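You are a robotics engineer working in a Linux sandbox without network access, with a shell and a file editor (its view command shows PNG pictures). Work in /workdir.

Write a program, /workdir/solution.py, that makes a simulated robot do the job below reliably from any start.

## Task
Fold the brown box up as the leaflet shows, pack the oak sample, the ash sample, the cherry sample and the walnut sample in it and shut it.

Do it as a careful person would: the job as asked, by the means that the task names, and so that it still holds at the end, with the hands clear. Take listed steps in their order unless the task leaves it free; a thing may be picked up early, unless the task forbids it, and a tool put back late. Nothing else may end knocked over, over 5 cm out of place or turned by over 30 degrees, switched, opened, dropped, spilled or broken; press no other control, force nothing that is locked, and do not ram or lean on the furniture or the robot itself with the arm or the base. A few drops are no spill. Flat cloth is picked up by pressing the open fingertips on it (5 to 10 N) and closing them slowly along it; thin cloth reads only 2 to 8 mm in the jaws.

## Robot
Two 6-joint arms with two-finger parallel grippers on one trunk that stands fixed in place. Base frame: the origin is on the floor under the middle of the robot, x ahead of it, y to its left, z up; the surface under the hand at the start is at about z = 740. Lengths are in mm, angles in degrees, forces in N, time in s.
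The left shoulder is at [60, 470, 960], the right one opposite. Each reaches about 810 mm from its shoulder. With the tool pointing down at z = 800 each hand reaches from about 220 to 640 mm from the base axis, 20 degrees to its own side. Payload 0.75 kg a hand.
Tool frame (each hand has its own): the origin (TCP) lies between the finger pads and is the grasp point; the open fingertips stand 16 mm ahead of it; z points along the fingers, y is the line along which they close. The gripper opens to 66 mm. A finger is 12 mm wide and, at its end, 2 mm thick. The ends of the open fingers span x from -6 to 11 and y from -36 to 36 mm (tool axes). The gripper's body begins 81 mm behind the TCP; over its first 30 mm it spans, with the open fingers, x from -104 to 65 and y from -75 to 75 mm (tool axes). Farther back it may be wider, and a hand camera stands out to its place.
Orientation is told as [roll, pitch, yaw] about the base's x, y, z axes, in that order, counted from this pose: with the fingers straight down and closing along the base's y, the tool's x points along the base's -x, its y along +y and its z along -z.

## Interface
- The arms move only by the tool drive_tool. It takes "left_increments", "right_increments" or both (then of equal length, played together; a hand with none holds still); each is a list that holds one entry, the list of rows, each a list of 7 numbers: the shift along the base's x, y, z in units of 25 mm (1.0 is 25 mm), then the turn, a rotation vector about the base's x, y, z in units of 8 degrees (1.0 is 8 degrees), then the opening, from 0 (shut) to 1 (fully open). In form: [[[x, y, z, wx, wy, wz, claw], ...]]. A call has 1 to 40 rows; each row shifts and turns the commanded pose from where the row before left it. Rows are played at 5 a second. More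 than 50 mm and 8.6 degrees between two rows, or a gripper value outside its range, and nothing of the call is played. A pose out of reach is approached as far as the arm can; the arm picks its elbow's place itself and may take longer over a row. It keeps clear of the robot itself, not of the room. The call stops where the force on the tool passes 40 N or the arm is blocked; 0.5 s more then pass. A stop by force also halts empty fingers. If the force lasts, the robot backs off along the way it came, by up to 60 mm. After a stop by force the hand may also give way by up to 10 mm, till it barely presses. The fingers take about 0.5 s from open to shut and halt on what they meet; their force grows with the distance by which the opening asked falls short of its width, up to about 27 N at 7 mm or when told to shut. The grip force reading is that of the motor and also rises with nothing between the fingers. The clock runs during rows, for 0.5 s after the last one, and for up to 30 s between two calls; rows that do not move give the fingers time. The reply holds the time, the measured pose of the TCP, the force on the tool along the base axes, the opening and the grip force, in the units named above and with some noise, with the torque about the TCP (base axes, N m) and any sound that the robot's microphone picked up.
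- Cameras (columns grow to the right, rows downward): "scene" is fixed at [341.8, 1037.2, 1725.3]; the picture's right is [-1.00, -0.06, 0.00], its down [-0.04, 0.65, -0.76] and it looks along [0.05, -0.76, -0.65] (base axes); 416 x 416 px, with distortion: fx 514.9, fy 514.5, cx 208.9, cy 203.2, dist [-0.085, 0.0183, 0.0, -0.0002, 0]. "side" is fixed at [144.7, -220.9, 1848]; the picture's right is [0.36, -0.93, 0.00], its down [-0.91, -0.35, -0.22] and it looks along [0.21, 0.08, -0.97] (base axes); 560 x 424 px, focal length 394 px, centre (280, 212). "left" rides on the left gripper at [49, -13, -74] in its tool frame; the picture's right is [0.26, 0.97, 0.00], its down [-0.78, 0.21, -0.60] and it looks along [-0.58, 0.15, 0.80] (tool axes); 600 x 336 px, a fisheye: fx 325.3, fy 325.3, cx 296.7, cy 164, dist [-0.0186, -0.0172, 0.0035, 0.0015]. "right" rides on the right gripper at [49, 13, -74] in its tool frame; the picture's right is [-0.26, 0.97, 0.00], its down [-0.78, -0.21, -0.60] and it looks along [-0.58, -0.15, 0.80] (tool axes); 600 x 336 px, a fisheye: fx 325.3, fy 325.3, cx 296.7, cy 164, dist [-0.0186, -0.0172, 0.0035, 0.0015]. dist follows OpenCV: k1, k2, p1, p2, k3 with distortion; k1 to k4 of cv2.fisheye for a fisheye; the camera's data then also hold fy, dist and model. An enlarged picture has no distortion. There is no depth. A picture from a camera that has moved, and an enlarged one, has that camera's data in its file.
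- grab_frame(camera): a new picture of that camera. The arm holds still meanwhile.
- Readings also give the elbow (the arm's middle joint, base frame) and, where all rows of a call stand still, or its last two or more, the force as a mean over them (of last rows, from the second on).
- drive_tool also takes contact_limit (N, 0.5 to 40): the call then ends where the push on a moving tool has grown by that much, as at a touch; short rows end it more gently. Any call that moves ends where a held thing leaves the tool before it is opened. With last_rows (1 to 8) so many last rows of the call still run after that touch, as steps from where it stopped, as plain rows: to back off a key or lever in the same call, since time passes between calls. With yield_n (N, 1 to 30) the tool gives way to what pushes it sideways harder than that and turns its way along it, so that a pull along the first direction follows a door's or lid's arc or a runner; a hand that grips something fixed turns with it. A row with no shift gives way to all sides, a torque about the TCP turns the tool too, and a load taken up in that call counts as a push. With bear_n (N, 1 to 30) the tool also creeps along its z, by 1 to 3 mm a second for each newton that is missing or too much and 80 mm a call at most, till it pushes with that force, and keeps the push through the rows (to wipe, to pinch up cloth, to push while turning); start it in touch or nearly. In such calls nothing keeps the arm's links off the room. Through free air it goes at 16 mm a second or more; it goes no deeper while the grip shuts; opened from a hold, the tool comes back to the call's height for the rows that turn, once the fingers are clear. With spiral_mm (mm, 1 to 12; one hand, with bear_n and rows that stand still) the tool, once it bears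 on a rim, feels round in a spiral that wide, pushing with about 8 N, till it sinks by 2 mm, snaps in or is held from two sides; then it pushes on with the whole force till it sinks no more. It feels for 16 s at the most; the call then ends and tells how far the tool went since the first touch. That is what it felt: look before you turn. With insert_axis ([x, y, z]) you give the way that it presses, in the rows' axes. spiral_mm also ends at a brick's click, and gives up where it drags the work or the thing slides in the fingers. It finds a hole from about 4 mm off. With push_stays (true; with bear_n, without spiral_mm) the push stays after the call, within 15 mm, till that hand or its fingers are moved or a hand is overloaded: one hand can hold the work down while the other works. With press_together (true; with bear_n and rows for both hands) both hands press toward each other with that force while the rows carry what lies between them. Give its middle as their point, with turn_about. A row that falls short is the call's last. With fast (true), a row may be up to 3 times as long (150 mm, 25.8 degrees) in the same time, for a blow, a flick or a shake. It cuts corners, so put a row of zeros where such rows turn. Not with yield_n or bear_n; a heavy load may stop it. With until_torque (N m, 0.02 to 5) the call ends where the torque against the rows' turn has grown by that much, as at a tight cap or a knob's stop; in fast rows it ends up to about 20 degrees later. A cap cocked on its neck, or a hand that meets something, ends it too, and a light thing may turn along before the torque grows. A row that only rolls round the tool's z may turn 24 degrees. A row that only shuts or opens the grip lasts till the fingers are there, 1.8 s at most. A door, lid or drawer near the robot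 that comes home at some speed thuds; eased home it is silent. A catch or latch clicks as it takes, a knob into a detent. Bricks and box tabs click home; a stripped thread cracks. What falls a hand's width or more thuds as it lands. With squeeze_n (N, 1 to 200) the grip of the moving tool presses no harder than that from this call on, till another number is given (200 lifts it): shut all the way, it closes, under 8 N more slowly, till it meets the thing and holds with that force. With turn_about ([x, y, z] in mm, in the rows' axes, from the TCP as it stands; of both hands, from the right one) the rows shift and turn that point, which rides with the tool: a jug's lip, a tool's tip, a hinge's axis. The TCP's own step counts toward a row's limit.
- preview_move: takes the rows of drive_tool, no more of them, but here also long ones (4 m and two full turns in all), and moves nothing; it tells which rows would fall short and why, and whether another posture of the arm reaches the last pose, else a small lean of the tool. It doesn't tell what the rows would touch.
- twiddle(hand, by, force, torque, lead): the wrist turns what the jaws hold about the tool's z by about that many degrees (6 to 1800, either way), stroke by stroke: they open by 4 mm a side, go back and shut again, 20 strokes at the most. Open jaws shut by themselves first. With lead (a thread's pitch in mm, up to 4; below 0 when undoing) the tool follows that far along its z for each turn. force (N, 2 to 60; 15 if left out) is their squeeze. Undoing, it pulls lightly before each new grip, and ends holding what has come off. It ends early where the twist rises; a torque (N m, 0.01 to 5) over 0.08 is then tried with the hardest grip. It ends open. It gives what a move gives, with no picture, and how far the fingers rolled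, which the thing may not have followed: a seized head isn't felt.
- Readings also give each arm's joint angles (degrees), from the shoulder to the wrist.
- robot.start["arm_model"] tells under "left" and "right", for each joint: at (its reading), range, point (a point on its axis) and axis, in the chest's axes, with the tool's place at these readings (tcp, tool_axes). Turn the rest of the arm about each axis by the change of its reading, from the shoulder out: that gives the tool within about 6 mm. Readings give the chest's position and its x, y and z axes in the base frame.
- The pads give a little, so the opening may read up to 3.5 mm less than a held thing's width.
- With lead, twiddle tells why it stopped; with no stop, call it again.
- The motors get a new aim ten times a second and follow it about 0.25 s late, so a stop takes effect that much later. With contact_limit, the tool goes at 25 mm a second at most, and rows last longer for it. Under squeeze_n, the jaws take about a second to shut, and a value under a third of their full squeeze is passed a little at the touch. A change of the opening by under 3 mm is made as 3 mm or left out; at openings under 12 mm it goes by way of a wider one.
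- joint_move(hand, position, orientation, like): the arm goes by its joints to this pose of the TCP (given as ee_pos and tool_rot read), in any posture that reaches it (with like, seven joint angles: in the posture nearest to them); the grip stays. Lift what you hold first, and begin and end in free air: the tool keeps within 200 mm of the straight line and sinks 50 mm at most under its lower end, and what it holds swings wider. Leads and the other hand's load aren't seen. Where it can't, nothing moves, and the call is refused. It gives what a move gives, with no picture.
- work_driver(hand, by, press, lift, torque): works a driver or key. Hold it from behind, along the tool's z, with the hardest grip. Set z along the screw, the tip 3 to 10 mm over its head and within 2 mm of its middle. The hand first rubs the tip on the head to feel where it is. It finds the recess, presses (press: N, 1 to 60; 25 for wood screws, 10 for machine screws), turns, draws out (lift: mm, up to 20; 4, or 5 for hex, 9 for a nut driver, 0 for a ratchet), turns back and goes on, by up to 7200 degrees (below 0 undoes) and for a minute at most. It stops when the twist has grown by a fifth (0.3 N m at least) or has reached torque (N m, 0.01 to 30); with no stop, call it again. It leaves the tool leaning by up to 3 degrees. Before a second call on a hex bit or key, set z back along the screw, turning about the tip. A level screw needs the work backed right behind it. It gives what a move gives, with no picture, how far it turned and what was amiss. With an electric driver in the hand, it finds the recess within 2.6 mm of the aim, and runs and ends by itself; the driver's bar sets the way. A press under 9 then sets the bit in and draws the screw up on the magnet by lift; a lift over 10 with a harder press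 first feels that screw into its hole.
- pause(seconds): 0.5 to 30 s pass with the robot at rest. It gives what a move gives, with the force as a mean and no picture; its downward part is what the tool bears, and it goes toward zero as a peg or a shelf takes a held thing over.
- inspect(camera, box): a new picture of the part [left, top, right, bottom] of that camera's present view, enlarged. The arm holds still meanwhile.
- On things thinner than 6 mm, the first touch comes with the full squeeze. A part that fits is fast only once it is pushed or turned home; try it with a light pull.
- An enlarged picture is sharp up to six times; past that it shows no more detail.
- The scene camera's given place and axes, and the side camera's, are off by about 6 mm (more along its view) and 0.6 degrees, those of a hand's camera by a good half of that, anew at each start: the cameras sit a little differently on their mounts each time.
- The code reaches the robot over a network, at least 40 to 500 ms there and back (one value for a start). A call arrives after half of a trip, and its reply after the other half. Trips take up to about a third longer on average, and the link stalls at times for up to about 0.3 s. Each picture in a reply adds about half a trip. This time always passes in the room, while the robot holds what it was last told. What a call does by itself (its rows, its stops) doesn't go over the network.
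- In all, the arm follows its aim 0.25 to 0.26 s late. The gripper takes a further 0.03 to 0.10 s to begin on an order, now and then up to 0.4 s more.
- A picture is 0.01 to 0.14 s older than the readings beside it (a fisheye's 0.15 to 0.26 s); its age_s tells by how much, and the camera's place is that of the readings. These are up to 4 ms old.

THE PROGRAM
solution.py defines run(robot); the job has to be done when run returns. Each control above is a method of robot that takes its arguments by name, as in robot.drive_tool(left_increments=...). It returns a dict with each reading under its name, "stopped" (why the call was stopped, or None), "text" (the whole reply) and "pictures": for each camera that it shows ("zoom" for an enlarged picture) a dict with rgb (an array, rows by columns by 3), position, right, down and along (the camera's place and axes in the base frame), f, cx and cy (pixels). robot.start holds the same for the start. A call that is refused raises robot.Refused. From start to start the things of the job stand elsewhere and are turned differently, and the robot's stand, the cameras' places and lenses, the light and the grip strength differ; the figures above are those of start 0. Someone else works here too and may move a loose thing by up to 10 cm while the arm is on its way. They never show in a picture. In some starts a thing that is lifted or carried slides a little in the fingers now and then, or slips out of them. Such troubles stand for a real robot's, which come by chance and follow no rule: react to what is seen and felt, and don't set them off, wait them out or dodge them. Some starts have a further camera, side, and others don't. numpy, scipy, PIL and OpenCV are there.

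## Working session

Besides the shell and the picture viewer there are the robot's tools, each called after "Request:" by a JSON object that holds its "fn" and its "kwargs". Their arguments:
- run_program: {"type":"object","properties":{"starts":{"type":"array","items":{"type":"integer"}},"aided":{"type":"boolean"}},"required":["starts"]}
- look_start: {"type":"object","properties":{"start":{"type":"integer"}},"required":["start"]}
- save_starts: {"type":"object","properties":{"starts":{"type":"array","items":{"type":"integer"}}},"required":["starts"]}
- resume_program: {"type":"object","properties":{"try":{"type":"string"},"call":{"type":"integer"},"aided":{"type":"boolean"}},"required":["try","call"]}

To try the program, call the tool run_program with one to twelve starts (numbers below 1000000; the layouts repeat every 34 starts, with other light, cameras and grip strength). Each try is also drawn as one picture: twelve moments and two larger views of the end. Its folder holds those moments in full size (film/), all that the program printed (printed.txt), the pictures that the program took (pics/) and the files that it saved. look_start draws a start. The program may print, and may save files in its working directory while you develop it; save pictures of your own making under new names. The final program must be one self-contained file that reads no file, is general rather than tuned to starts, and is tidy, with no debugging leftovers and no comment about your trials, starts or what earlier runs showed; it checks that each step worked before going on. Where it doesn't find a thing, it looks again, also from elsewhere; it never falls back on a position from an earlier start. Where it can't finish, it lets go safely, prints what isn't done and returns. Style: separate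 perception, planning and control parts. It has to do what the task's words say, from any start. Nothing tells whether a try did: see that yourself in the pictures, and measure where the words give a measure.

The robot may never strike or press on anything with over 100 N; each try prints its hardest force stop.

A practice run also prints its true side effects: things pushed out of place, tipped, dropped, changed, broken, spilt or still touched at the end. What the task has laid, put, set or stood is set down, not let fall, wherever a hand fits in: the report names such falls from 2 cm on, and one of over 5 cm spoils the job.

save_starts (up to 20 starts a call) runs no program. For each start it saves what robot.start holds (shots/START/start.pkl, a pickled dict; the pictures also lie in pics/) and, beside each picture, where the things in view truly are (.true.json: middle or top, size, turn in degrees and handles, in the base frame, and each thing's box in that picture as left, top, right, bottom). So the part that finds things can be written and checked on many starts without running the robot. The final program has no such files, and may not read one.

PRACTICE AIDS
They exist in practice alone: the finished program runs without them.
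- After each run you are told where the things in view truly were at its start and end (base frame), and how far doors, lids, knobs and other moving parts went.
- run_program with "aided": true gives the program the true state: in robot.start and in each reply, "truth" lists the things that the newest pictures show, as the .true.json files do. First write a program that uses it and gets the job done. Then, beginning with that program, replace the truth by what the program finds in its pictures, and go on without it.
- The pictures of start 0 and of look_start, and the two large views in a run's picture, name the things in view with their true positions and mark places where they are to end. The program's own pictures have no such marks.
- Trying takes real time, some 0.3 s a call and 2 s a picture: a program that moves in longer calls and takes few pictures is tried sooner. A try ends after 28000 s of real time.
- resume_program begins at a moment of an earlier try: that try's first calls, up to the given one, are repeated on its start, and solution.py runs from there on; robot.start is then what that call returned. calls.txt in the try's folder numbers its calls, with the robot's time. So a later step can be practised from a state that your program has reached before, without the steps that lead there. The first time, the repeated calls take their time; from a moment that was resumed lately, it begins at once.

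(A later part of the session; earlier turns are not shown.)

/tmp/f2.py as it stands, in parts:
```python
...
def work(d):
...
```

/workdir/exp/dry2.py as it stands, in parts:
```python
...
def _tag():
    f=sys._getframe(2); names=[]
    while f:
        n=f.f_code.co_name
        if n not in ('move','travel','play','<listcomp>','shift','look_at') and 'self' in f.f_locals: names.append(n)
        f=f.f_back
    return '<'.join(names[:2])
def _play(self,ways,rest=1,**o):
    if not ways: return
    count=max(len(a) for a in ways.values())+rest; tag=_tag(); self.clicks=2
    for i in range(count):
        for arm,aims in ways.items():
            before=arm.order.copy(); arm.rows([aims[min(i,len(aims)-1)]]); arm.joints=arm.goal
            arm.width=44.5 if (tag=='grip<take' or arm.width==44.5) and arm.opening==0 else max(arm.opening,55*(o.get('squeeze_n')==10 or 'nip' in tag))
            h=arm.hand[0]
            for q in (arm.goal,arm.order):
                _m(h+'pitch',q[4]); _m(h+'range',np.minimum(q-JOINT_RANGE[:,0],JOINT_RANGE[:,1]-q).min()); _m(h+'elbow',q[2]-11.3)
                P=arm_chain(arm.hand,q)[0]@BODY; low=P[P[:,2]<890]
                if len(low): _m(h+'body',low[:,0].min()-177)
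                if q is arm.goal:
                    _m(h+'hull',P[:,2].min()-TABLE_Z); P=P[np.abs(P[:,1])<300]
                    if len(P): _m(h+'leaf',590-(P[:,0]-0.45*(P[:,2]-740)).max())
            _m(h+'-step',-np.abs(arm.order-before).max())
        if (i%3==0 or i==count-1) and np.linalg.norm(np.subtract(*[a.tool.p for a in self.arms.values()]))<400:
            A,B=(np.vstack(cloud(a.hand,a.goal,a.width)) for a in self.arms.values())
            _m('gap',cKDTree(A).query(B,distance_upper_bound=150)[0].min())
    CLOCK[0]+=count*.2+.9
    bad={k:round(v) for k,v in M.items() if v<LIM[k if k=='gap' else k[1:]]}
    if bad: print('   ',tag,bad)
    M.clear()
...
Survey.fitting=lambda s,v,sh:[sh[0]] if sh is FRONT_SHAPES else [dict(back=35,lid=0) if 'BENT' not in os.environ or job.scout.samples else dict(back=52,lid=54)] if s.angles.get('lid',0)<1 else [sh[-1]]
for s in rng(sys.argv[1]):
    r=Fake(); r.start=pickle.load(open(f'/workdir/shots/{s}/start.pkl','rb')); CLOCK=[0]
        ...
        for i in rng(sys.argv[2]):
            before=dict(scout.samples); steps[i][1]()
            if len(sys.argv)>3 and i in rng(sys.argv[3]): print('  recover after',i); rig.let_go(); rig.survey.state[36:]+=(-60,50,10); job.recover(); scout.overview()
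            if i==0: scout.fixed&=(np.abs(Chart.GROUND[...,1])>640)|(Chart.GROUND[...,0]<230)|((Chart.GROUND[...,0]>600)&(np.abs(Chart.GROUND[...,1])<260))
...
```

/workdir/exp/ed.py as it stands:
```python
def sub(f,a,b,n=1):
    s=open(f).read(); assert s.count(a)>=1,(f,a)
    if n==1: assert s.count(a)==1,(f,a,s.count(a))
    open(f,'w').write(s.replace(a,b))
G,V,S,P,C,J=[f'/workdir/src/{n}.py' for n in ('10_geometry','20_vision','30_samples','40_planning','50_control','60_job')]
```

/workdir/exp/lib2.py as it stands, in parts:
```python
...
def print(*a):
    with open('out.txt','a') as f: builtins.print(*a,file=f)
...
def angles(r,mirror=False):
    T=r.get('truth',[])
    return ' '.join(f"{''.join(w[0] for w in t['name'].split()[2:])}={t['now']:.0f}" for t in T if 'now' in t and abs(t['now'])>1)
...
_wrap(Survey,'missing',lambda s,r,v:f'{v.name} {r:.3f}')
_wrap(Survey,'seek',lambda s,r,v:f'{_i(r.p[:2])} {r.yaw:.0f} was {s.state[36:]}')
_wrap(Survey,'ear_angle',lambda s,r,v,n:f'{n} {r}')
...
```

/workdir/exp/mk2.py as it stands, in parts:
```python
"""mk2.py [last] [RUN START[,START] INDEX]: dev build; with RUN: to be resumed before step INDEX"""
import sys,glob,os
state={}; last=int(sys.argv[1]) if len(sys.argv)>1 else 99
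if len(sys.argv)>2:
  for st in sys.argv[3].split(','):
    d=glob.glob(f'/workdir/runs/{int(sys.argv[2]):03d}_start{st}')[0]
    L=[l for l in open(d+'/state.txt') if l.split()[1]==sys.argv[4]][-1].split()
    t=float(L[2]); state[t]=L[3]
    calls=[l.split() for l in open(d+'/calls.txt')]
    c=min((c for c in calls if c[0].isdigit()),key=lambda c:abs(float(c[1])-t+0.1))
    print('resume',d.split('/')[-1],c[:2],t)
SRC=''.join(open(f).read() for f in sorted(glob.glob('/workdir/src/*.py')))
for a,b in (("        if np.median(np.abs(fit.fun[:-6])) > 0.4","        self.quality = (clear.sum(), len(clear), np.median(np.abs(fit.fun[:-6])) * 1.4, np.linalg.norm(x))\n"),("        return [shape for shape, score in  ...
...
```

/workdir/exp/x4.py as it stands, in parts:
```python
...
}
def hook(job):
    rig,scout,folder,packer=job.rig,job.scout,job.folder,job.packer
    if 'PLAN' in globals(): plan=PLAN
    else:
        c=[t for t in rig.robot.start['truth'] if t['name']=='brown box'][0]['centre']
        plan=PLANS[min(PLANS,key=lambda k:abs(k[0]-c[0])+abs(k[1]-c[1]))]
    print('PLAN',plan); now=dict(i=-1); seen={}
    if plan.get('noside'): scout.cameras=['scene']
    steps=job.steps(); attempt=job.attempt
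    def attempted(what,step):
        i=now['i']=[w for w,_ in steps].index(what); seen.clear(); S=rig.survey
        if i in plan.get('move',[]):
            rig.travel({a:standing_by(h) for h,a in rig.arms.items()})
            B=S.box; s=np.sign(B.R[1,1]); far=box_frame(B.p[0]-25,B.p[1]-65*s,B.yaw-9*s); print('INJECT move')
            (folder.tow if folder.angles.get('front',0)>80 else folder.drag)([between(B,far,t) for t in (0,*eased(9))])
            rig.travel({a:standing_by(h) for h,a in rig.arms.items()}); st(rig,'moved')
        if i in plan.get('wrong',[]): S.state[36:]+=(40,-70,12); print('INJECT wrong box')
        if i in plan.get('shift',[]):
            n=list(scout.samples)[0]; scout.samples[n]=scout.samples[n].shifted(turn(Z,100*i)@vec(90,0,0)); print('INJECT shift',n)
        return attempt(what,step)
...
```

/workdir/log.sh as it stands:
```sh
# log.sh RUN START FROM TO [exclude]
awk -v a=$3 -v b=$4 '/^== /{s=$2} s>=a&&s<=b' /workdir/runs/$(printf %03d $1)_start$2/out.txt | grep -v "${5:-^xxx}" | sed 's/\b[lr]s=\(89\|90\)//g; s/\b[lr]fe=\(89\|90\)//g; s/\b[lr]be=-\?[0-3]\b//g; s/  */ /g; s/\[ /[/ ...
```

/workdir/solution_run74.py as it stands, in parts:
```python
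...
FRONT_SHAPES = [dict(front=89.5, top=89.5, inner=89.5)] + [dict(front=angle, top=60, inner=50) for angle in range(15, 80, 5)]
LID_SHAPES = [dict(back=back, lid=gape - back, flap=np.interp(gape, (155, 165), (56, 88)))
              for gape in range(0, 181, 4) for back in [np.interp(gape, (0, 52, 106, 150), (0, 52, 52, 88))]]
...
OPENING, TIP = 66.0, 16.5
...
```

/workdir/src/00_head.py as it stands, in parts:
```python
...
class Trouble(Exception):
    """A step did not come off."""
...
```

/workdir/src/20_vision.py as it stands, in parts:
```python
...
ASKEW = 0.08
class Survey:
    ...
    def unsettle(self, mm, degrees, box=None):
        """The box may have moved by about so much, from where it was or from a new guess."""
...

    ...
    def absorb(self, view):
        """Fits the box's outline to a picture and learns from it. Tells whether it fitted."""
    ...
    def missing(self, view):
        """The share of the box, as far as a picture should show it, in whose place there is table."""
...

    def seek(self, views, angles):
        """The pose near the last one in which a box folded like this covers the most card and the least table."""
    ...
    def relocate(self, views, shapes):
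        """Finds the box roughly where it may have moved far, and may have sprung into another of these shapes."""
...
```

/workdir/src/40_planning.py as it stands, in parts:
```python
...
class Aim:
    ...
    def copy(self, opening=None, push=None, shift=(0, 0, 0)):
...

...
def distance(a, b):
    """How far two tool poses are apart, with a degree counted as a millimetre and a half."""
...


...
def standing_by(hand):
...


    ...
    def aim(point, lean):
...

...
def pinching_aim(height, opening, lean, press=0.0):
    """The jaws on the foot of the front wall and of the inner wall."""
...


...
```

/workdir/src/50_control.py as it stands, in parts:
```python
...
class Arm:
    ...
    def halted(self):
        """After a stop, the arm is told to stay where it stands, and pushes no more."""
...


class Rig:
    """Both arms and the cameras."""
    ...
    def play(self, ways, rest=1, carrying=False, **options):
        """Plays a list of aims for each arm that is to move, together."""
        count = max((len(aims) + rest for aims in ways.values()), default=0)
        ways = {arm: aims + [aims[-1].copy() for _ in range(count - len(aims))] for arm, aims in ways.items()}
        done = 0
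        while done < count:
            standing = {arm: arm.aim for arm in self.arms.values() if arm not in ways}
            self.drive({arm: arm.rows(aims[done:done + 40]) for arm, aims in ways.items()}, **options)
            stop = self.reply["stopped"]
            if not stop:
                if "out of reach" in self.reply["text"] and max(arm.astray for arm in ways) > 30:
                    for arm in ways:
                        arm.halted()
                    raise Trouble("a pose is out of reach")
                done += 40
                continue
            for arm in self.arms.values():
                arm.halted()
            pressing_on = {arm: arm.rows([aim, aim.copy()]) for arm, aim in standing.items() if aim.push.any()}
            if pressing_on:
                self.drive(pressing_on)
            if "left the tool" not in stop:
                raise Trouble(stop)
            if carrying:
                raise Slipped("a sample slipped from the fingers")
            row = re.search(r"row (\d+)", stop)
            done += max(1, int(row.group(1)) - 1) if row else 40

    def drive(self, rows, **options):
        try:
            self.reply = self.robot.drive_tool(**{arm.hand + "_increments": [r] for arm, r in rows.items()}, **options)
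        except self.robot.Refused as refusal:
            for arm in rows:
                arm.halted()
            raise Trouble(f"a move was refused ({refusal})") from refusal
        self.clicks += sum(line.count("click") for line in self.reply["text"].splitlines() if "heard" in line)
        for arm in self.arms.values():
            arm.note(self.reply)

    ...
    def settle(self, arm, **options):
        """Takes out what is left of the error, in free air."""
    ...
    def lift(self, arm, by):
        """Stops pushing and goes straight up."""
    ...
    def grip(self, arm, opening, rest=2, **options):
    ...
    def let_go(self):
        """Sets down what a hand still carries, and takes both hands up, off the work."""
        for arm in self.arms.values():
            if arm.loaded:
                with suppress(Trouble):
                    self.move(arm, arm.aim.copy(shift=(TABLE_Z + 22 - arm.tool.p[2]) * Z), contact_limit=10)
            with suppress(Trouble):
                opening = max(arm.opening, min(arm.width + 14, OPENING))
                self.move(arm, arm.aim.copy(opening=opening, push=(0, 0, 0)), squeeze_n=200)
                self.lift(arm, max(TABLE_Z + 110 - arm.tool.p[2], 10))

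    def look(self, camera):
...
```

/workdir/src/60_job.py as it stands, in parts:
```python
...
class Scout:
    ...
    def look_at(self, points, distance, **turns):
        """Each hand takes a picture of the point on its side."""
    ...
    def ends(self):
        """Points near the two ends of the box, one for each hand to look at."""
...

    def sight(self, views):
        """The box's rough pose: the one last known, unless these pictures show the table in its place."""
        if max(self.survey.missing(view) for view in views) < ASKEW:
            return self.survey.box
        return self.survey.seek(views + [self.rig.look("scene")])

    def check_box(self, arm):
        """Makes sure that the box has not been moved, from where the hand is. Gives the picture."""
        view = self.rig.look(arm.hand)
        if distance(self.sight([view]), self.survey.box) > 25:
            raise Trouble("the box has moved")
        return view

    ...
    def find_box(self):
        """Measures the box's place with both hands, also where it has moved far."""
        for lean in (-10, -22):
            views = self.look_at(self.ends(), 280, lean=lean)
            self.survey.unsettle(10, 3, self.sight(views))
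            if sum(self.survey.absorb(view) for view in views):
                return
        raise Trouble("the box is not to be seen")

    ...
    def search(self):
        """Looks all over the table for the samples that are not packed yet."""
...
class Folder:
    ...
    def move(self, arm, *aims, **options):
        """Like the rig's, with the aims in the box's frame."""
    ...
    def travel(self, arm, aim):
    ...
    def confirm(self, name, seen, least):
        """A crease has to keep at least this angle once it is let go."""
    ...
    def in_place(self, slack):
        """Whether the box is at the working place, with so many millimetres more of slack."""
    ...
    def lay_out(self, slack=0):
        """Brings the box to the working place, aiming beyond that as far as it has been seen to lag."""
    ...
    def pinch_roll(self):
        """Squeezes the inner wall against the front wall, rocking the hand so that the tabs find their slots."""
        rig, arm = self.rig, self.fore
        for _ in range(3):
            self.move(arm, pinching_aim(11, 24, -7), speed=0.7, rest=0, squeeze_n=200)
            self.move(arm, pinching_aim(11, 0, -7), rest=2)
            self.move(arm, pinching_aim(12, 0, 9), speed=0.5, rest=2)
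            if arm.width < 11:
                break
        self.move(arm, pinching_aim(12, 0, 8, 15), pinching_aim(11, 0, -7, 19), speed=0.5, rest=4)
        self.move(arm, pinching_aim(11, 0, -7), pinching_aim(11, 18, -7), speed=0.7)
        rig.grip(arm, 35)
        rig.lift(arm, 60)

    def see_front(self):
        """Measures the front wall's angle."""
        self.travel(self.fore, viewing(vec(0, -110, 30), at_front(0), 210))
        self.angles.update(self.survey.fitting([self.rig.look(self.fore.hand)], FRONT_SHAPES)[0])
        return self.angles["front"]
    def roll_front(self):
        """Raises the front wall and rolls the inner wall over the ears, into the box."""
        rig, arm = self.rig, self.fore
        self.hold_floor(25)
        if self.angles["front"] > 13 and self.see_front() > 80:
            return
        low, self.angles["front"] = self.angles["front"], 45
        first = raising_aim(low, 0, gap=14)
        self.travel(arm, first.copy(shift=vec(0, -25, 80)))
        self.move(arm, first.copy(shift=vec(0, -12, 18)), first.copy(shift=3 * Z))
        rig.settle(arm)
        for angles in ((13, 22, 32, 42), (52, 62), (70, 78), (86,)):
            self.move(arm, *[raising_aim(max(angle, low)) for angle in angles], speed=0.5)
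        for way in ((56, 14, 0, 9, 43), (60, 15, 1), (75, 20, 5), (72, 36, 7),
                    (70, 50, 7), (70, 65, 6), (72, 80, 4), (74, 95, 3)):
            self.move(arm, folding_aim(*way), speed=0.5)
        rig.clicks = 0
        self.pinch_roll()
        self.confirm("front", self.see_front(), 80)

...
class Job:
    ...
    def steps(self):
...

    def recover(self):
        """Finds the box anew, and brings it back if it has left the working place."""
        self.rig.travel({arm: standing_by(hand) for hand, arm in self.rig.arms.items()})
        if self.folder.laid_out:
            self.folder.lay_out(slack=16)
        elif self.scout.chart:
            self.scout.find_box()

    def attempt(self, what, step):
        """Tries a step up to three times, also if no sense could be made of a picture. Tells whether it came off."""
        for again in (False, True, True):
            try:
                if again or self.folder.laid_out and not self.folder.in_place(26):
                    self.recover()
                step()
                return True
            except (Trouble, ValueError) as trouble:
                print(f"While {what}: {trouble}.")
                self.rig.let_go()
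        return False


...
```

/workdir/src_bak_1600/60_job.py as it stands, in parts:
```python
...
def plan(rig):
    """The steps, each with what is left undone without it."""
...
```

```bash
cd /workdir && cat > /tmp/e.py <<'EOF'
exec(open('exp/ed.py').read())
sub(J,'''    def sight(self, views):
        """The box's rough pose: the one last known, unless these pictures show the table in its place."""
        if max(self.survey.missing(view) for view in views) < ASKEW:
            return self.survey.box
        return self.survey.seek(views + [self.rig.look("scene")])

''','')
sub(J,'''        view = self.rig.look(arm.hand)
        if distance(self.sight([view]), self.survey.box) > 25:
            raise Trouble("the box has moved")
''','''        view, survey = self.rig.look(arm.hand), self.survey
        if survey.missing(view) > ASKEW and distance(survey.seek([view, self.rig.look("scene")], survey.angles), survey.box) > 25:
            raise Trouble("the box has moved")
''')
sub(J,'''        """Measures the box's place with both hands, also where it has moved far."""
        for lean in (-10, -22):
            views = self.look_at(self.ends(), 280, lean=lean)
            self.survey.unsettle(10, 3, self.sight(views))
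            if sum(self.survey.absorb(view) for view in views):
''','''        """Measures the box's place with both hands, also where it has moved far or a part has sprung back."""
        survey = self.survey
        shapes = LID_SHAPES if "back" in survey.angles else FRONT_SHAPES if 13 < survey.angles.get("front", 0) < 80 else []
        for lean in (-10, -22):
            views = self.look_at(self.ends(), 280, lean=lean)
            if shapes or max(survey.missing(view) for view in views) > ASKEW:
                survey.relocate(views + [self.rig.look("scene")], shapes)
            survey.unsettle(10, 3)
            if sum(survey.absorb(view) for view in views):
''')
sub(J,'''        low, self.angles["front"] = self.angles["front"], 45
''','''        low, self.angles["front"], rig.clicks = self.angles["front"], 45, 0
''')
sub(J,'''        rig.clicks = 0
        self.pinch_roll()''','''        self.pinch_roll()''')
sub(J,'''        for _ in range(3):
            self.travel(arm, above)
            rig.settle(arm)
            for press in (8, 16, 21, 25):
                self.move(arm, above.copy(shift=-9 * Z, push=-press * Z), rest=2)
                if np.linalg.norm(arm.force) > 28:
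                    break
            rig.lift(arm, 40)
            if rig.clicks >= 2:
                self.angles.update({name + tag: 89.5 for name in ("side", "front ear") for tag in "+-"})
                return
            self.travel(arm, pinching_aim(70, 30, -7))
            self.pinch_roll()
        raise Trouble("the tabs do not click into their slots")
''','''        astride = pinching_aim(14, 50, 0).copy(shift=-10 * Y)
        for again in (False, True, True):
            if again:
                self.travel(arm, astride.copy(shift=56 * Z))
                self.move(arm, astride)
                self.pinch_roll()
            self.travel(arm, above)
            rig.settle(arm)
            for press in (8, 16, 21, 25):
                self.move(arm, above.copy(shift=-9 * Z, push=-press * Z), rest=2)
                if np.linalg.norm(arm.force) > 28:
                    break
            rig.lift(arm, 40)
            if rig.clicks >= 2:
                break
        else:
            self.confirm("front", self.see_front(), 80)
            print("The front stands, but not both of its tabs were heard to click.")
        self.angles.update({name + tag: 89.5 for name in ("side", "front ear") for tag in "+-"})
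''')
sub(J,'''    def recover(self):
        """Finds the box anew, and brings it back if it has left the working place."""
        self.rig.travel({arm: standing_by(hand) for hand, arm in self.rig.arms.items()})
        if self.folder.laid_out:
            self.folder.lay_out(slack=16)
        elif self.scout.chart:
            self.scout.find_box()
''','''    def recover(self, slack):
        """Finds the things anew, and brings the box back if it has left the working place."""
        self.rig.travel({arm: standing_by(hand) for hand, arm in self.rig.arms.items()})
        if self.folder.laid_out:
            self.folder.lay_out(slack)
        elif self.scout.chart:
            self.scout.find_box()
            self.scout.search()
''')
sub(J,'''        for again in (False, True, True):
            try:
                if again or self.folder.laid_out and not self.folder.in_place(26):
                    self.recover()
''','''        for again, slack in ((False, 12), (True, 12), (True, 3)):
            try:
                if again or self.folder.laid_out and not self.folder.in_place(26):
                    self.recover(slack)
''')
sub(C,'''            self.drive({arm: arm.rows(aims[done:done + 40]) for arm, aims in ways.items()}, **options)''','''            self.drive({arm: aims[done:done + 40] for arm, aims in ways.items()}, **options)''')
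sub(C,"pressing_on = {arm: arm.rows([aim, aim.copy()]) for","pressing_on = {arm: [aim, aim.copy()] for")
sub(C,'''    def drive(self, rows, **options):
        try:
            self.reply = self.robot.drive_tool(**{arm.hand + "_increments": [r] for arm, r in rows.items()}, **options)
        except self.robot.Refused as refusal:
            for arm in rows:
                arm.halted()
            raise Trouble(f"a move was refused ({refusal})") from refusal
''','''    def drive(self, ways, **options):
        """One call of drive_tool. If it cannot be made, all stays as it was."""
        before = {arm: dict(vars(arm)) for arm in ways}
        try:
            rows = {arm.hand + "_increments": [arm.rows(aims)] for arm, aims in ways.items()}
            self.reply = self.robot.drive_tool(**rows, **options)
        except (Trouble, self.robot.Refused) as reason:
            for arm in ways:
                vars(arm).update(before[arm])
            raise Trouble(f"a move cannot be made: {reason}") from reason
''')
sub(C,'''        """Sets down what a hand still carries, and takes both hands up, off the work."""
        for arm in self.arms.values():''','''        """Sets down what a hand still carries, and takes both hands up, off the work; the one that holds it down last."""
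        for arm in sorted(self.arms.values(), key=lambda arm: -arm.aim.push[2]):''')
sub(C,'''                opening = max(arm.opening, min(arm.width + 14, OPENING))
                self.move(arm, arm.aim.copy(opening=opening, push=(0, 0, 0)), squeeze_n=200)
''','''                self.move(arm, arm.aim.copy(push=(0, 0, 0)))
                self.grip(arm, max(arm.opening, min(arm.width + 14, OPENING)), squeeze_n=200)
''')
EOF
python3 /tmp/e.py; sed -i "s/_wrap(Survey,'seek',lambda s,r,v:/_wrap(Survey,'seek',lambda s,r,v,a:/" exp/lib2.py; sed -i 's/job.recover()/job.recover(12)/' exp/dry2.py; grep -n "scores" exp/mk2.py | cut -c1-80; timeout 500 python3 exp/dry2.py 17 0-23 | tail -3; EXTRA=exp/x4.py python3 exp/mk2.py 23 && python3 exp/unused.py
```

```text
13:for a,b in (("        if np.median(np.abs(fit.fun[:-6])) > 0.4","        self
    lift<hold {'gap': 33}
    hold<hold_roll {'gap': 30}
   time 870
unused run
unused arg angles mirror
unused local _looked _last
unused run
unused local hook packer
unused var _look 2014
undefined {'PLAN'}
2136 lines; over 130: [1997, 2006, 2008, 2012, 2013, 2020, 2021, 2023, 2024, 2030, 2034, 2045, 2048, 2049, 2050, 2052, 2058, 2062, 2072, 2085, 2107, 2114, 2125, 2133]
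```

```bash
cd /workdir && sed -e 's/            before=dict(scout.samples); steps\[i\]\[1\]()/            before=dict(scout.samples); STEP(i,steps,job)/' -e 's/^for s in rng(sys.argv\[1\]):/exec(open("exp\/margin_step.py").read())\nfor s in rng(sys.argv[1]):/' -e "s/    if bad: print('   ',tag,bad)/    pass/" exp/dry2.py > exp/margin.py && cat > exp/margin_step.py <<'EOF'
import copy
def _play(self,ways,rest=1,**o):
    self.clicks=2; tag=_tag()
    for arm,aims in ways.items():
        arm.rows(aims); arm.joints=arm.goal
        arm.width=44.5 if (tag=='grip<take' or arm.width==44.5) and arm.opening==0 else max(arm.opening,55*(o.get('squeeze_n')==10 or 'nip' in tag))
Rig.play=_play
def STEP(i,steps,job):
    S=job.rig.survey
    if 3<=i<=16 or i==22:
        out=[]
        for d in ((12,0,0),(20,0,0),(30,0,0),(15,0,4),(15,0,-4),(10,15,0),(10,-15,0),(-25,0,0),(0,30,0),(0,-30,0)):
            keep=(S.state.copy(),dict(S.angles),{a:dict(vars(a)) for a in job.rig.arms.values()})
            S.state[36:]+=d
            try: steps[i][1]()
            except Trouble as e: out.append(d)
            S.state=keep[0]; S.angles.clear(); S.angles.update(keep[1])
            for a,v in keep[2].items(): vars(a).update(v)
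        print(i,steps[i][0],out)
    steps[i][1]()
EOF
timeout 560 python3 exp/margin.py 0 0-22 2>&1 | tail -18
```

```text
layout 0
   moved [('oak', array([440., 340.]), array([456., 372.])), ('ash', array([ 272., -340.]), array([ 273., -390.]))]
3 raising the far side [(30, 0, 0)]
4 raising the near side []
5 folding the far front ear []
6 folding the near front ear []
7 righting the sides []
8 curling the inner wall []
9 rolling the front wall over []
10 locking its tabs []
11 folding the far wing []
12 folding the near wing []
13 folding the flap []
14 folding the far back ear []
15 folding the near back ear []
16 raising the back wall []
22 shutting the box []
   time 0
```

```bash
cd /workdir && sed -i 's/for d in ((12,0,0).*:$/for d in ((16,0,0),(25,0,0),(15,0,4),(15,0,-4),(15,12,4),(15,12,-4),(15,-12,4),(15,-12,-4),(25,0,6),(25,0,-6),(0,0,8),(0,0,-8)):/' exp/margin_step.py && (timeout 560 python3 exp/margin.py 17 0-22 2>&1 | tail -17 | grep -v "\[\]" & timeout 560 python3 exp/margin.py 0 0-22 2>&1 | tail -17 | grep -v "\[\]" > /tmp/m0.txt; wait; echo; cat /tmp/m0.txt); ./log.sh 84 781575 14 14 | grep "see " | head -4
```

```text
   moved [('ash', array([ 464., -336.]), array([ 496., -352.])), ('cherry', array([252., 208.]), array([420., 504.]))]
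3 raising the far side [(15, -12, -4), (25, 0, -6)]
14 folding the far back ear [(15, 12, 4), (25, 0, 6), (0, 0, 8)]
   time 0

   moved [('oak', array([440., 340.]), array([456., 372.])), ('ash', array([ 272., -340.]), array([ 273., -390.]))]
3 raising the far side [(15, 12, 4), (25, 0, 6)]
14 folding the far back ear [(15, -12, -4), (25, 0, -6), (0, 0, -8)]
   time 0
 see right True [34. 149. 0.2 1.6] [401.3 61.6 177.7] [-1.4 -2.9 -0.1] B(-8,-4,0)
 see left True [178. 426. 0.2 1. ] [418. 76.5 -178. ] [-3.3 4.9 0.2] B(-7,-4,0)
 see right True [222. 424. 0.2 1.1] [417.7 77. -178. ] [-0.4 0.5 0.1] B(-7,-3,-0)
 see left True [117. 438. 0.2 1.3] [415. 76.2 -177.3] [-2.7 -0.7 0.6] B(-7,-4,-1)
```

```bash
cd /workdir && python3 - <<'EOF'
s=open('exp/x4.py').read()
new='''PLANS={
 (416,-16): dict(deaf=1),
 (336,-14): dict(abort=[(22,'tuck_flap<shut',3)]),
 (364,-130): dict(shift=[1,17,18,19],miss=[20]),
 (392,13): dict(abort=[(22,'tuck_flap<shut',8)]),
 (303,-35): dict(abort=[(16,'swing<raise_back',3)],noside=1),
 (450,-118): dict(abort=[(16,'lift_lid<raise_back',3),(22,'swing<lower_lid',3)]),
 (347,-118): dict(abort=[(9,'roll_front<attempt',14),(13,'sweep<fold_up',2)]),
 (440,14): dict(move=[22],noside=1),
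 (364,-117): dict(abort=[(9,'pinch_roll<roll_front',4),(12,'sweep<fold_up',4)]),
 (338,-18): dict(abort=[(14,'fold_ear<fold_back_ear',2),(16,'swing<raise_back',3)]),
 (366,-12): dict(abort=[(22,'lower_lid<shut',1)]),
 (340,-103): dict(move=[9],abort=[(5,'fold_ear<fold_front_ear',2)]),
}
'''
s=new+s[s.index('def hook'):]
s=s.replace("        if i in plan.get('wrong',[])","        if i==10 and plan.get('deaf'): rig.clicks=-9; print('INJECT deaf')\n        if i in plan.get('wrong',[])")
open('exp/x4.py','w').write(s)
import random,os
random.seed(85)
print([34*random.randrange(300,29000)+s%34 for s in [172133, 497650, 399595, 674078, 191755, 225382, 278627, 284170, 816509, 781575, 561077, 182902]])
EOF
EXTRA=exp/x4.py python3 exp/mk2.py 23 && python3 -m py_compile solution.py; grep -c "tuck_flap<shut" runs/084_start225382/out.txt; grep "tuck_flap<shut" runs/084_start225382/out.txt | cut -c1-110; rm -rf src_bak_run85; cp -r src src_bak_run85
```

```text
[232585, 791546, 695463, 923910, 129535, 367706, 224193, 258126, 524075, 876265, 869423, 953478]
12
910 tuck_flap<shut R[-1 -162 157] e[-1 -1 -2] F[-4 -2 0] w51 l=63 lf=52 bw=90 llw=100 lbe=91 rlw=101 rbe=90 ls
912 tuck_flap<shut R[1 -90 124] e[1 1 1] F[1 0 2] w51 lf=52 l=63 bw=90 llw=100 wt=95 lbe=91 rlw=101 rbe=90 iw=
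915 tuck_flap<shut R[1 -95 101] e[1 -2 -0] F[5 4 -1] w51 lf=63 l=68 wt=95 bw=90 llw=100 lbe=91 iw=84 fw=90 rbe
921 tuck_flap<shut L[1 96 9] e[1 1 3] F[-4 5 2] w66 bw=90 lf=62 rbe=90 lbe=91 wt=95 l=68 iw=84 fw=90 lfe=90 rf
925 tuck_flap<shut L[1 95 1] e[1 -0 1] F[1 1 20] w66 bw=90 lf=62 rbe=90 lbe=91 wt=95 l=68 iw=84 fw=90 lfe=90 r
927 tuck_flap<shut R[-2 -78 82] e[-2 5 -0] F[-1 -2 2] w51 bw=86 lf=97 wt=95 rbe=89 lbe=89 l=76 iw=84 fw=90 lfe
928 tuck_flap<shut R[-3 -77 76] e[-3 -1 -1] F[-3 -7 2] w52 bw=86 lf=100 wt=95 rbe=89 lbe=89 l=78 iw=84 fw=90 l
930 tuck_flap<shut R[-4 -76 65] e[-4 3 0] F[-1 -2 2] w52 bw=86 lf=105 wt=95 rbe=89 lbe=89 l=81 iw=84 fw=90 lfe
932 tuck_flap<shut R[-4 -79 61] e[-4 3 3] F[-5 -7 4] w52 bw=87 lf=100 wt=95 rbe=89 iw=84 lbe=89 fw=90 l=84 lfe
939 tuck_flap<shut R[-0 -95 52] e[-0 -5 -1] F[-5 -4 7] w51 bw=88 wt=95 lf=86 iw=84 fw=90 rbe=89 lbe=89 rfe=90 
941 tuck_flap<shut R[-0 -95 123] e[-0 -5 -0] F[0 1 -3] w51 bw=88 rbe=89 lbe=89 wt=95 l=93 lf=86 iw=84 fw=90 rf
944 tuck_flap<shut L[-1 132 118] e[-1 2 -2] F[3 -3 -2] w66 wt=95 lf=86 iw=84 l=93 fw=90 bw=88 rfe=90 lfe=90 lb
```

Request:
{"fn": "run_program", "kwargs": {"starts": [232585,791546,695463,923910,129535,367706,224193,258126,524075,876265,869423,953478], "aided": true}}

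```text
start 232585: the program ran to its end; ended at 1080 s after 499 calls; force stops 0; side effects: none; picture: runs/085_start232585/film.png
truly, at the start (base frame, mm): brown box middle [416.0, -16.0, 741.0], turned 17.0 degrees; oak sample middle [333.0, 480.0, 750.0], turned 0.0 degrees; brown box inside top [416.0, -14.0, 743.0], turned 17.0 degrees; ash sample middle [303.0, -265.0, 750.0], turned -170.0 degrees; cherry sample middle [604.0, 325.0, 750.0], turned 67.0 degrees; walnut sample middle [489.0, -319.0, 750.0], turned 105.0 degrees; brown box lid middle [350.0, 203.0, 741.0], turned to 0.0 degrees (shut 90.0, open 0.0); brown box right lid wing middle [447.0, 235.0, 741.0], turned to 0.0 degrees (shut 90.0, open 0.0); brown box lid flap middle [320.0, 305.0, 741.0], turned to 0.0 degrees (shut 90.0, open 0.0); brown box back wall middle [383.0, 96.0, 741.0], turned to -0.0 degrees (shut 90.0, open 0.0); brown box left lid wing middle [252.0, 176.0, 741.0], turned to 0.0 degrees (shut 90.0, open 0.0); brown box left side middle [310.0, -48.0, 741.0], turned to 0.0 degrees (shut 90.0, open 0.0); brown box right back ear middle [490.0, 128.0, 741.0], turned to 0.0 degrees (shut 90.0, open 0.0); brown box left back ear middle [276.0, 63.0, 741.0], turned to 0.0 degrees (shut 90.0, open 0.0); brown box left front ear middle [344.0, -161.0, 741.0], turned to -0.0 degrees (shut 90.0, open 0.0); brown box front wall middle [450.0, -128.0, 741.0], turned to -0.0 degrees (shut 90.0, open 0.0)
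truly, at the end (base frame, mm): cherry sample middle [382.0, -24.0, 753.0], turned -87.0 degrees; walnut sample middle [386.0, -104.0, 753.0], turned 93.0 degrees; brown box wall top middle [420.0, -156.0, 791.0], turned to 91.6 degrees (shut 90.0, open 0.0); brown box lid flap middle [420.0, -148.0, 770.0], turned to 86.8 degrees (shut 90.0, open 0.0); brown box front wall middle [420.0, -160.0, 767.0], turned to 89.4 degrees (shut 90.0, open 0.0); brown box inner wall middle [420.0, -152.0, 767.0], turned to 87.5 degrees (shut 90.0, open 0.0); brown box lid middle [416.0, -61.0, 791.0], turned to 92.8 degrees (shut 90.0, open 0.0); brown box left lid wing middle [338.0, -68.0, 772.0], turned to 101.2 degrees (shut 90.0, open 0.0); brown box right lid wing middle [494.0, -60.0, 772.0], turned to 101.8 degrees (shut 90.0, open 0.0); brown box left side middle [329.0, -72.0, 767.0], turned to 89.5 degrees (shut 90.0, open 0.0); brown box right side middle [503.0, -64.0, 767.0], turned to 89.5 degrees (shut 90.0, open 0.0); brown box back wall middle [411.0, 25.0, 767.0], turned to 87.6 degrees (shut 90.0, open 0.0); leaflet middle [693.0, -1.0, 873.0], turned -80.0 degrees
truly, parts that move: brown box lid turns from 90 (shut) to 0 (open) degrees: 0 at the start, -0.9 to 92.8 on the way, 92.8 at the end; brown box right lid wing turns from 90 (shut) to 0 (open) degrees: 0 at the start, 0 to 172 on the way, 101.8 at the end; brown box lid flap turns from 90 (shut) to 0 (open) degrees: 0 at the start, 0 to 109 on the way, 86.8 at the end; brown box back wall turns from 90 (shut) to 0 (open) degrees: -0 at the start, -0.2 to 90.5 on the way, 87.6 at the end; brown box left lid wing turns from 90 (shut) to 0 (open) degrees: 0 at the start, 0 to 171.5 on the way, 101.2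 at the end; brown box left side turns from 90 (shut) to 0 (open) degrees: 0 at the start, 0 to 147.2 on the way, 89.5 at the end; brown box right back ear turns from 90 (shut) to 0 (open) degrees: 0 at the start, -30.6 to 151.8 on the way, 89.4 at the end; brown box left back ear turns from 90 (shut) to 0 (open) degrees: 0 at the start, -29.4 to 158.8 on the way, 89.4 at the end

start 791546: the program ran to its end; ended at 1122 s after 531 calls; force stops 1, the hardest at 44 N; side effects: sample box lid is still touched; picture: runs/085_start791546/film.png
truly, at the start (base frame, mm): brown box middle [336.0, -14.0, 741.0], turned 28.0 degrees; oak sample middle [389.0, 420.0, 750.0], turned -113.0 degrees; brown box inside top [336.0, -12.0, 743.0], turned 28.0 degrees; ash sample middle [401.0, -345.0, 750.0], turned 4.0 degrees; cherry sample middle [426.0, 293.0, 750.0], turned -124.0 degrees; walnut sample middle [609.0, -286.0, 750.0], turned -19.0 degrees; brown box front wall middle [392.0, -117.0, 741.0], turned to -0.0 degrees (shut 90.0, open 0.0); brown box left front ear middle [294.0, -170.0, 741.0], turned to -0.0 degrees (shut 90.0, open 0.0); brown box wall top middle [405.0, -142.0, 741.0], turned to -0.0 degrees (shut 90.0, open 0.0); brown box right back ear middle [379.0, 141.0, 741.0], turned to 0.0 degrees (shut 90.0, open 0.0); brown box right lid wing middle [316.0, 238.0, 741.0], turned to 0.0 degrees (shut 90.0, open 0.0); brown box inner wall middle [418.0, -166.0, 741.0], turned to 0.0 degrees (shut 90.0, open 0.0); brown box left side middle [238.0, -67.0, 741.0], turned to 0.0 degrees (shut 90.0, open 0.0); brown box back wall middle [281.0, 89.0, 741.0], turned to -0.0 degrees (shut 90.0, open 0.0); brown box lid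 middle [228.0, 187.0, 741.0], turned to 0.0 degrees (shut 90.0, open 0.0); brown box right front ear middle [490.0, -65.0, 741.0], turned to -0.0 degrees (shut 90.0, open 0.0)
truly, at the end (base frame, mm): brown box middle [395.0, -70.0, 741.0], turned 3.0 degrees; oak sample middle [424.0, -19.0, 753.0], turned 93.0 degrees; brown box inside top [395.0, -68.0, 743.0], turned 3.0 degrees; ash sample middle [427.0, -100.0, 753.0], turned 94.0 degrees; cherry sample middle [364.0, -23.0, 753.0], turned 94.0 degrees; walnut sample middle [366.0, -106.0, 753.0], turned 93.0 degrees; brown box lid flap middle [391.0, 25.0, 938.0], turned to 75.0 degrees (shut 90.0, open 0.0); brown box wall top middle [399.0, -158.0, 792.0], turned to 89.9 degrees (shut 90.0, open 0.0); brown box front wall middle [400.0, -162.0, 767.0], turned to 89.4 degrees (shut 90.0, open 0.0); brown box inner wall middle [399.0, -155.0, 767.0], turned to 89.3 degrees (shut 90.0, open 0.0); brown box lid middle [389.0, 56.0, 850.0], turned to 70.6 degrees (shut 90.0, open 0.0); brown box right lid wing middle [468.0, 40.0, 851.0], turned to 101.7 degrees (shut 90.0, open 0.0); brown box left lid wing middle [311.0, 32.0, 851.0], turned to 98.9 degrees (shut 90.0, open 0.0); brown box left side middle [308.0, -74.0, 767.0], turned to 89.2 degrees (shut 90.0, open 0.0); brown box right side middle [482.0, -66.0, 767.0], turned to 89.2 degrees (shut 90.0, open 0.0); brown box back wall middle [390.0, 44.0, 753.0], turned to 26.4 degrees (shut 90.0, open 0.0)
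truly, parts that move: brown box front wall turns from 90 (shut) to 0 (open) degrees: -0 at the start, -0.2 to 90.5 on the way, 89.4 at the end; brown box left front ear turns from 90 (shut) to 0 (open) degrees: -0 at the start, -16 to 140.1 on the way, 89.6 at the end; brown box wall top turns from 90 (shut) to 0 (open) degrees: -0 at the start, -0.1 to 111.3 on the way, 89.9 at the end; brown box right back ear turns from 90 (shut) to 0 (open) degrees: 0 at the start, -31.9 to 152.2 on the way, 87.5 at the end; brown box right lid wing turns from 90 (shut) to 0 (open) degrees: 0 at the start, 0 to 172 on the way, 101.7 at the end; brown box inner wall turns from 90 (shut) to 0 (open) degrees: 0 at the start, -1.4 to 110.3 on the way, 89.3 at the end; brown box left side turns from 90 (shut) to 0 (open) degrees: 0 at the start, 0 to 142 on the way, 89.2 at the end; brown box back wall turns from 90 (shut) to 0 (open) degrees: -0 at the start, -0.3 to 90.5 on the way, 26.4 at the end

start 695463: the program ran to its end; ended at 943 s after 459 calls; force stops 0; side effects: none; picture: runs/085_start695463/film.png
truly, at the start (base frame, mm): brown box middle [364.0, -130.0, 741.0], turned 2.0 degrees; oak sample middle [492.0, 322.0, 750.0], turned 173.0 degrees; brown box inside top [364.0, -128.0, 743.0], turned 2.0 degrees; ash sample middle [328.0, -609.0, 750.0], turned -107.0 degrees; cherry sample middle [625.0, 69.0, 750.0], turned -129.0 degrees; walnut sample middle [361.0, -402.0, 750.0], turned -53.0 degrees; brown box inner wall middle [368.0, -303.0, 741.0], turned to 0.0 degrees (shut 90.0, open 0.0); brown box wall top middle [368.0, -275.0, 741.0], turned to -0.0 degrees (shut 90.0, open 0.0); brown box lid middle [358.0, 99.0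, 741.0], turned to 0.0 degrees (shut 90.0, open 0.0); brown box back wall middle [361.0, -13.0, 741.0], turned to -0.0 degrees (shut 90.0, open 0.0); brown box front wall middle [367.0, -246.0, 741.0], turned to -0.0 degrees (shut 90.0, open 0.0); brown box left lid wing middle [256.0, 99.0, 741.0], turned to 0.0 degrees (shut 90.0, open 0.0); brown box right lid wing middle [459.0, 105.0, 741.0], turned to 0.0 degrees (shut 90.0, open 0.0); brown box left back ear middle [249.0, -16.0, 741.0], turned to 0.0 degrees (shut 90.0, open 0.0); brown box left front ear middle [255.0, -250.0, 741.0], turned to -0.0 degrees (shut 90.0, open 0.0); brown box right front ear middle [478.0, -244.0, 741.0], turned to -0.0 degrees (shut 90.0, open 0.0)
truly, at the end (base frame, mm): brown box middle [405.0, -65.0, 741.0], turned 0.0 degrees; cherry sample middle [374.0, -14.0, 753.0], turned 90.0 degrees; walnut sample middle [373.0, -97.0, 753.0], turned 90.0 degrees; brown box wall top middle [405.0, -153.0, 792.0], turned to 89.0 degrees (shut 90.0, open 0.0); brown box lid flap middle [405.0, -145.0, 771.0], turned to 87.1 degrees (shut 90.0, open 0.0); brown box front wall middle [405.0, -157.0, 767.0], turned to 89.4 degrees (shut 90.0, open 0.0); brown box inner wall middle [405.0, -150.0, 767.0], turned to 90.2 degrees (shut 90.0, open 0.0); brown box lid middle [405.0, -58.0, 791.0], turned to 92.6 degrees (shut 90.0, open 0.0); brown box right lid wing middle [483.0, -61.0, 772.0], turned to 101.8 degrees (shut 90.0, open 0.0); brown box left lid wing middle [326.0, -61.0, 772.0], turned to 101.4 degrees (shut 90.0, open 0.0); brown box right side middle [491.0, -65.0, 767.0], turned to 89.3 degrees (shut 90.0, open 0.0); brown box left side middle [318.0, -65.0, 767.0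], turned to 89.3 degrees (shut 90.0, open 0.0); brown box back wall middle [405.0, 28.0, 767.0], turned to 87.5 degrees (shut 90.0, open 0.0); leaflet middle [693.0, -260.0, 873.0], turned -109.0 degrees
truly, parts that move: brown box inner wall turns from 90 (shut) to 0 (open) degrees: 0 at the start, -0.2 to 107.8 on the way, 90.2 at the end; brown box wall top turns from 90 (shut) to 0 (open) degrees: -0 at the start, -0 to 107.8 on the way, 89 at the end; brown box lid turns from 90 (shut) to 0 (open) degrees: 0 at the start, -0.9 to 92.6 on the way, 92.6 at the end; brown box back wall turns from 90 (shut) to 0 (open) degrees: -0 at the start, -0.2 to 90.5 on the way, 87.5 at the end; brown box front wall turns from 90 (shut) to 0 (open) degrees: -0 at the start, -0.2 to 90.5 on the way, 89.4 at the end; brown box left lid wing turns from 90 (shut) to 0 (open) degrees: 0 at the start, 0 to 172 on the way, 101.4 at the end; brown box right lid wing turns from 90 (shut) to 0 (open) degrees: 0 at the start, 0 to 172 on the way, 101.8 at the end; brown box left back ear turns from 90 (shut) to 0 (open) degrees: 0 at the start, -22.4 to 154.8 on the way, 89.5 at the end

start 923910: the program ran to its end; ended at 1022 s after 501 calls; force stops 0; side effects: none; picture: runs/085_start923910/film.png
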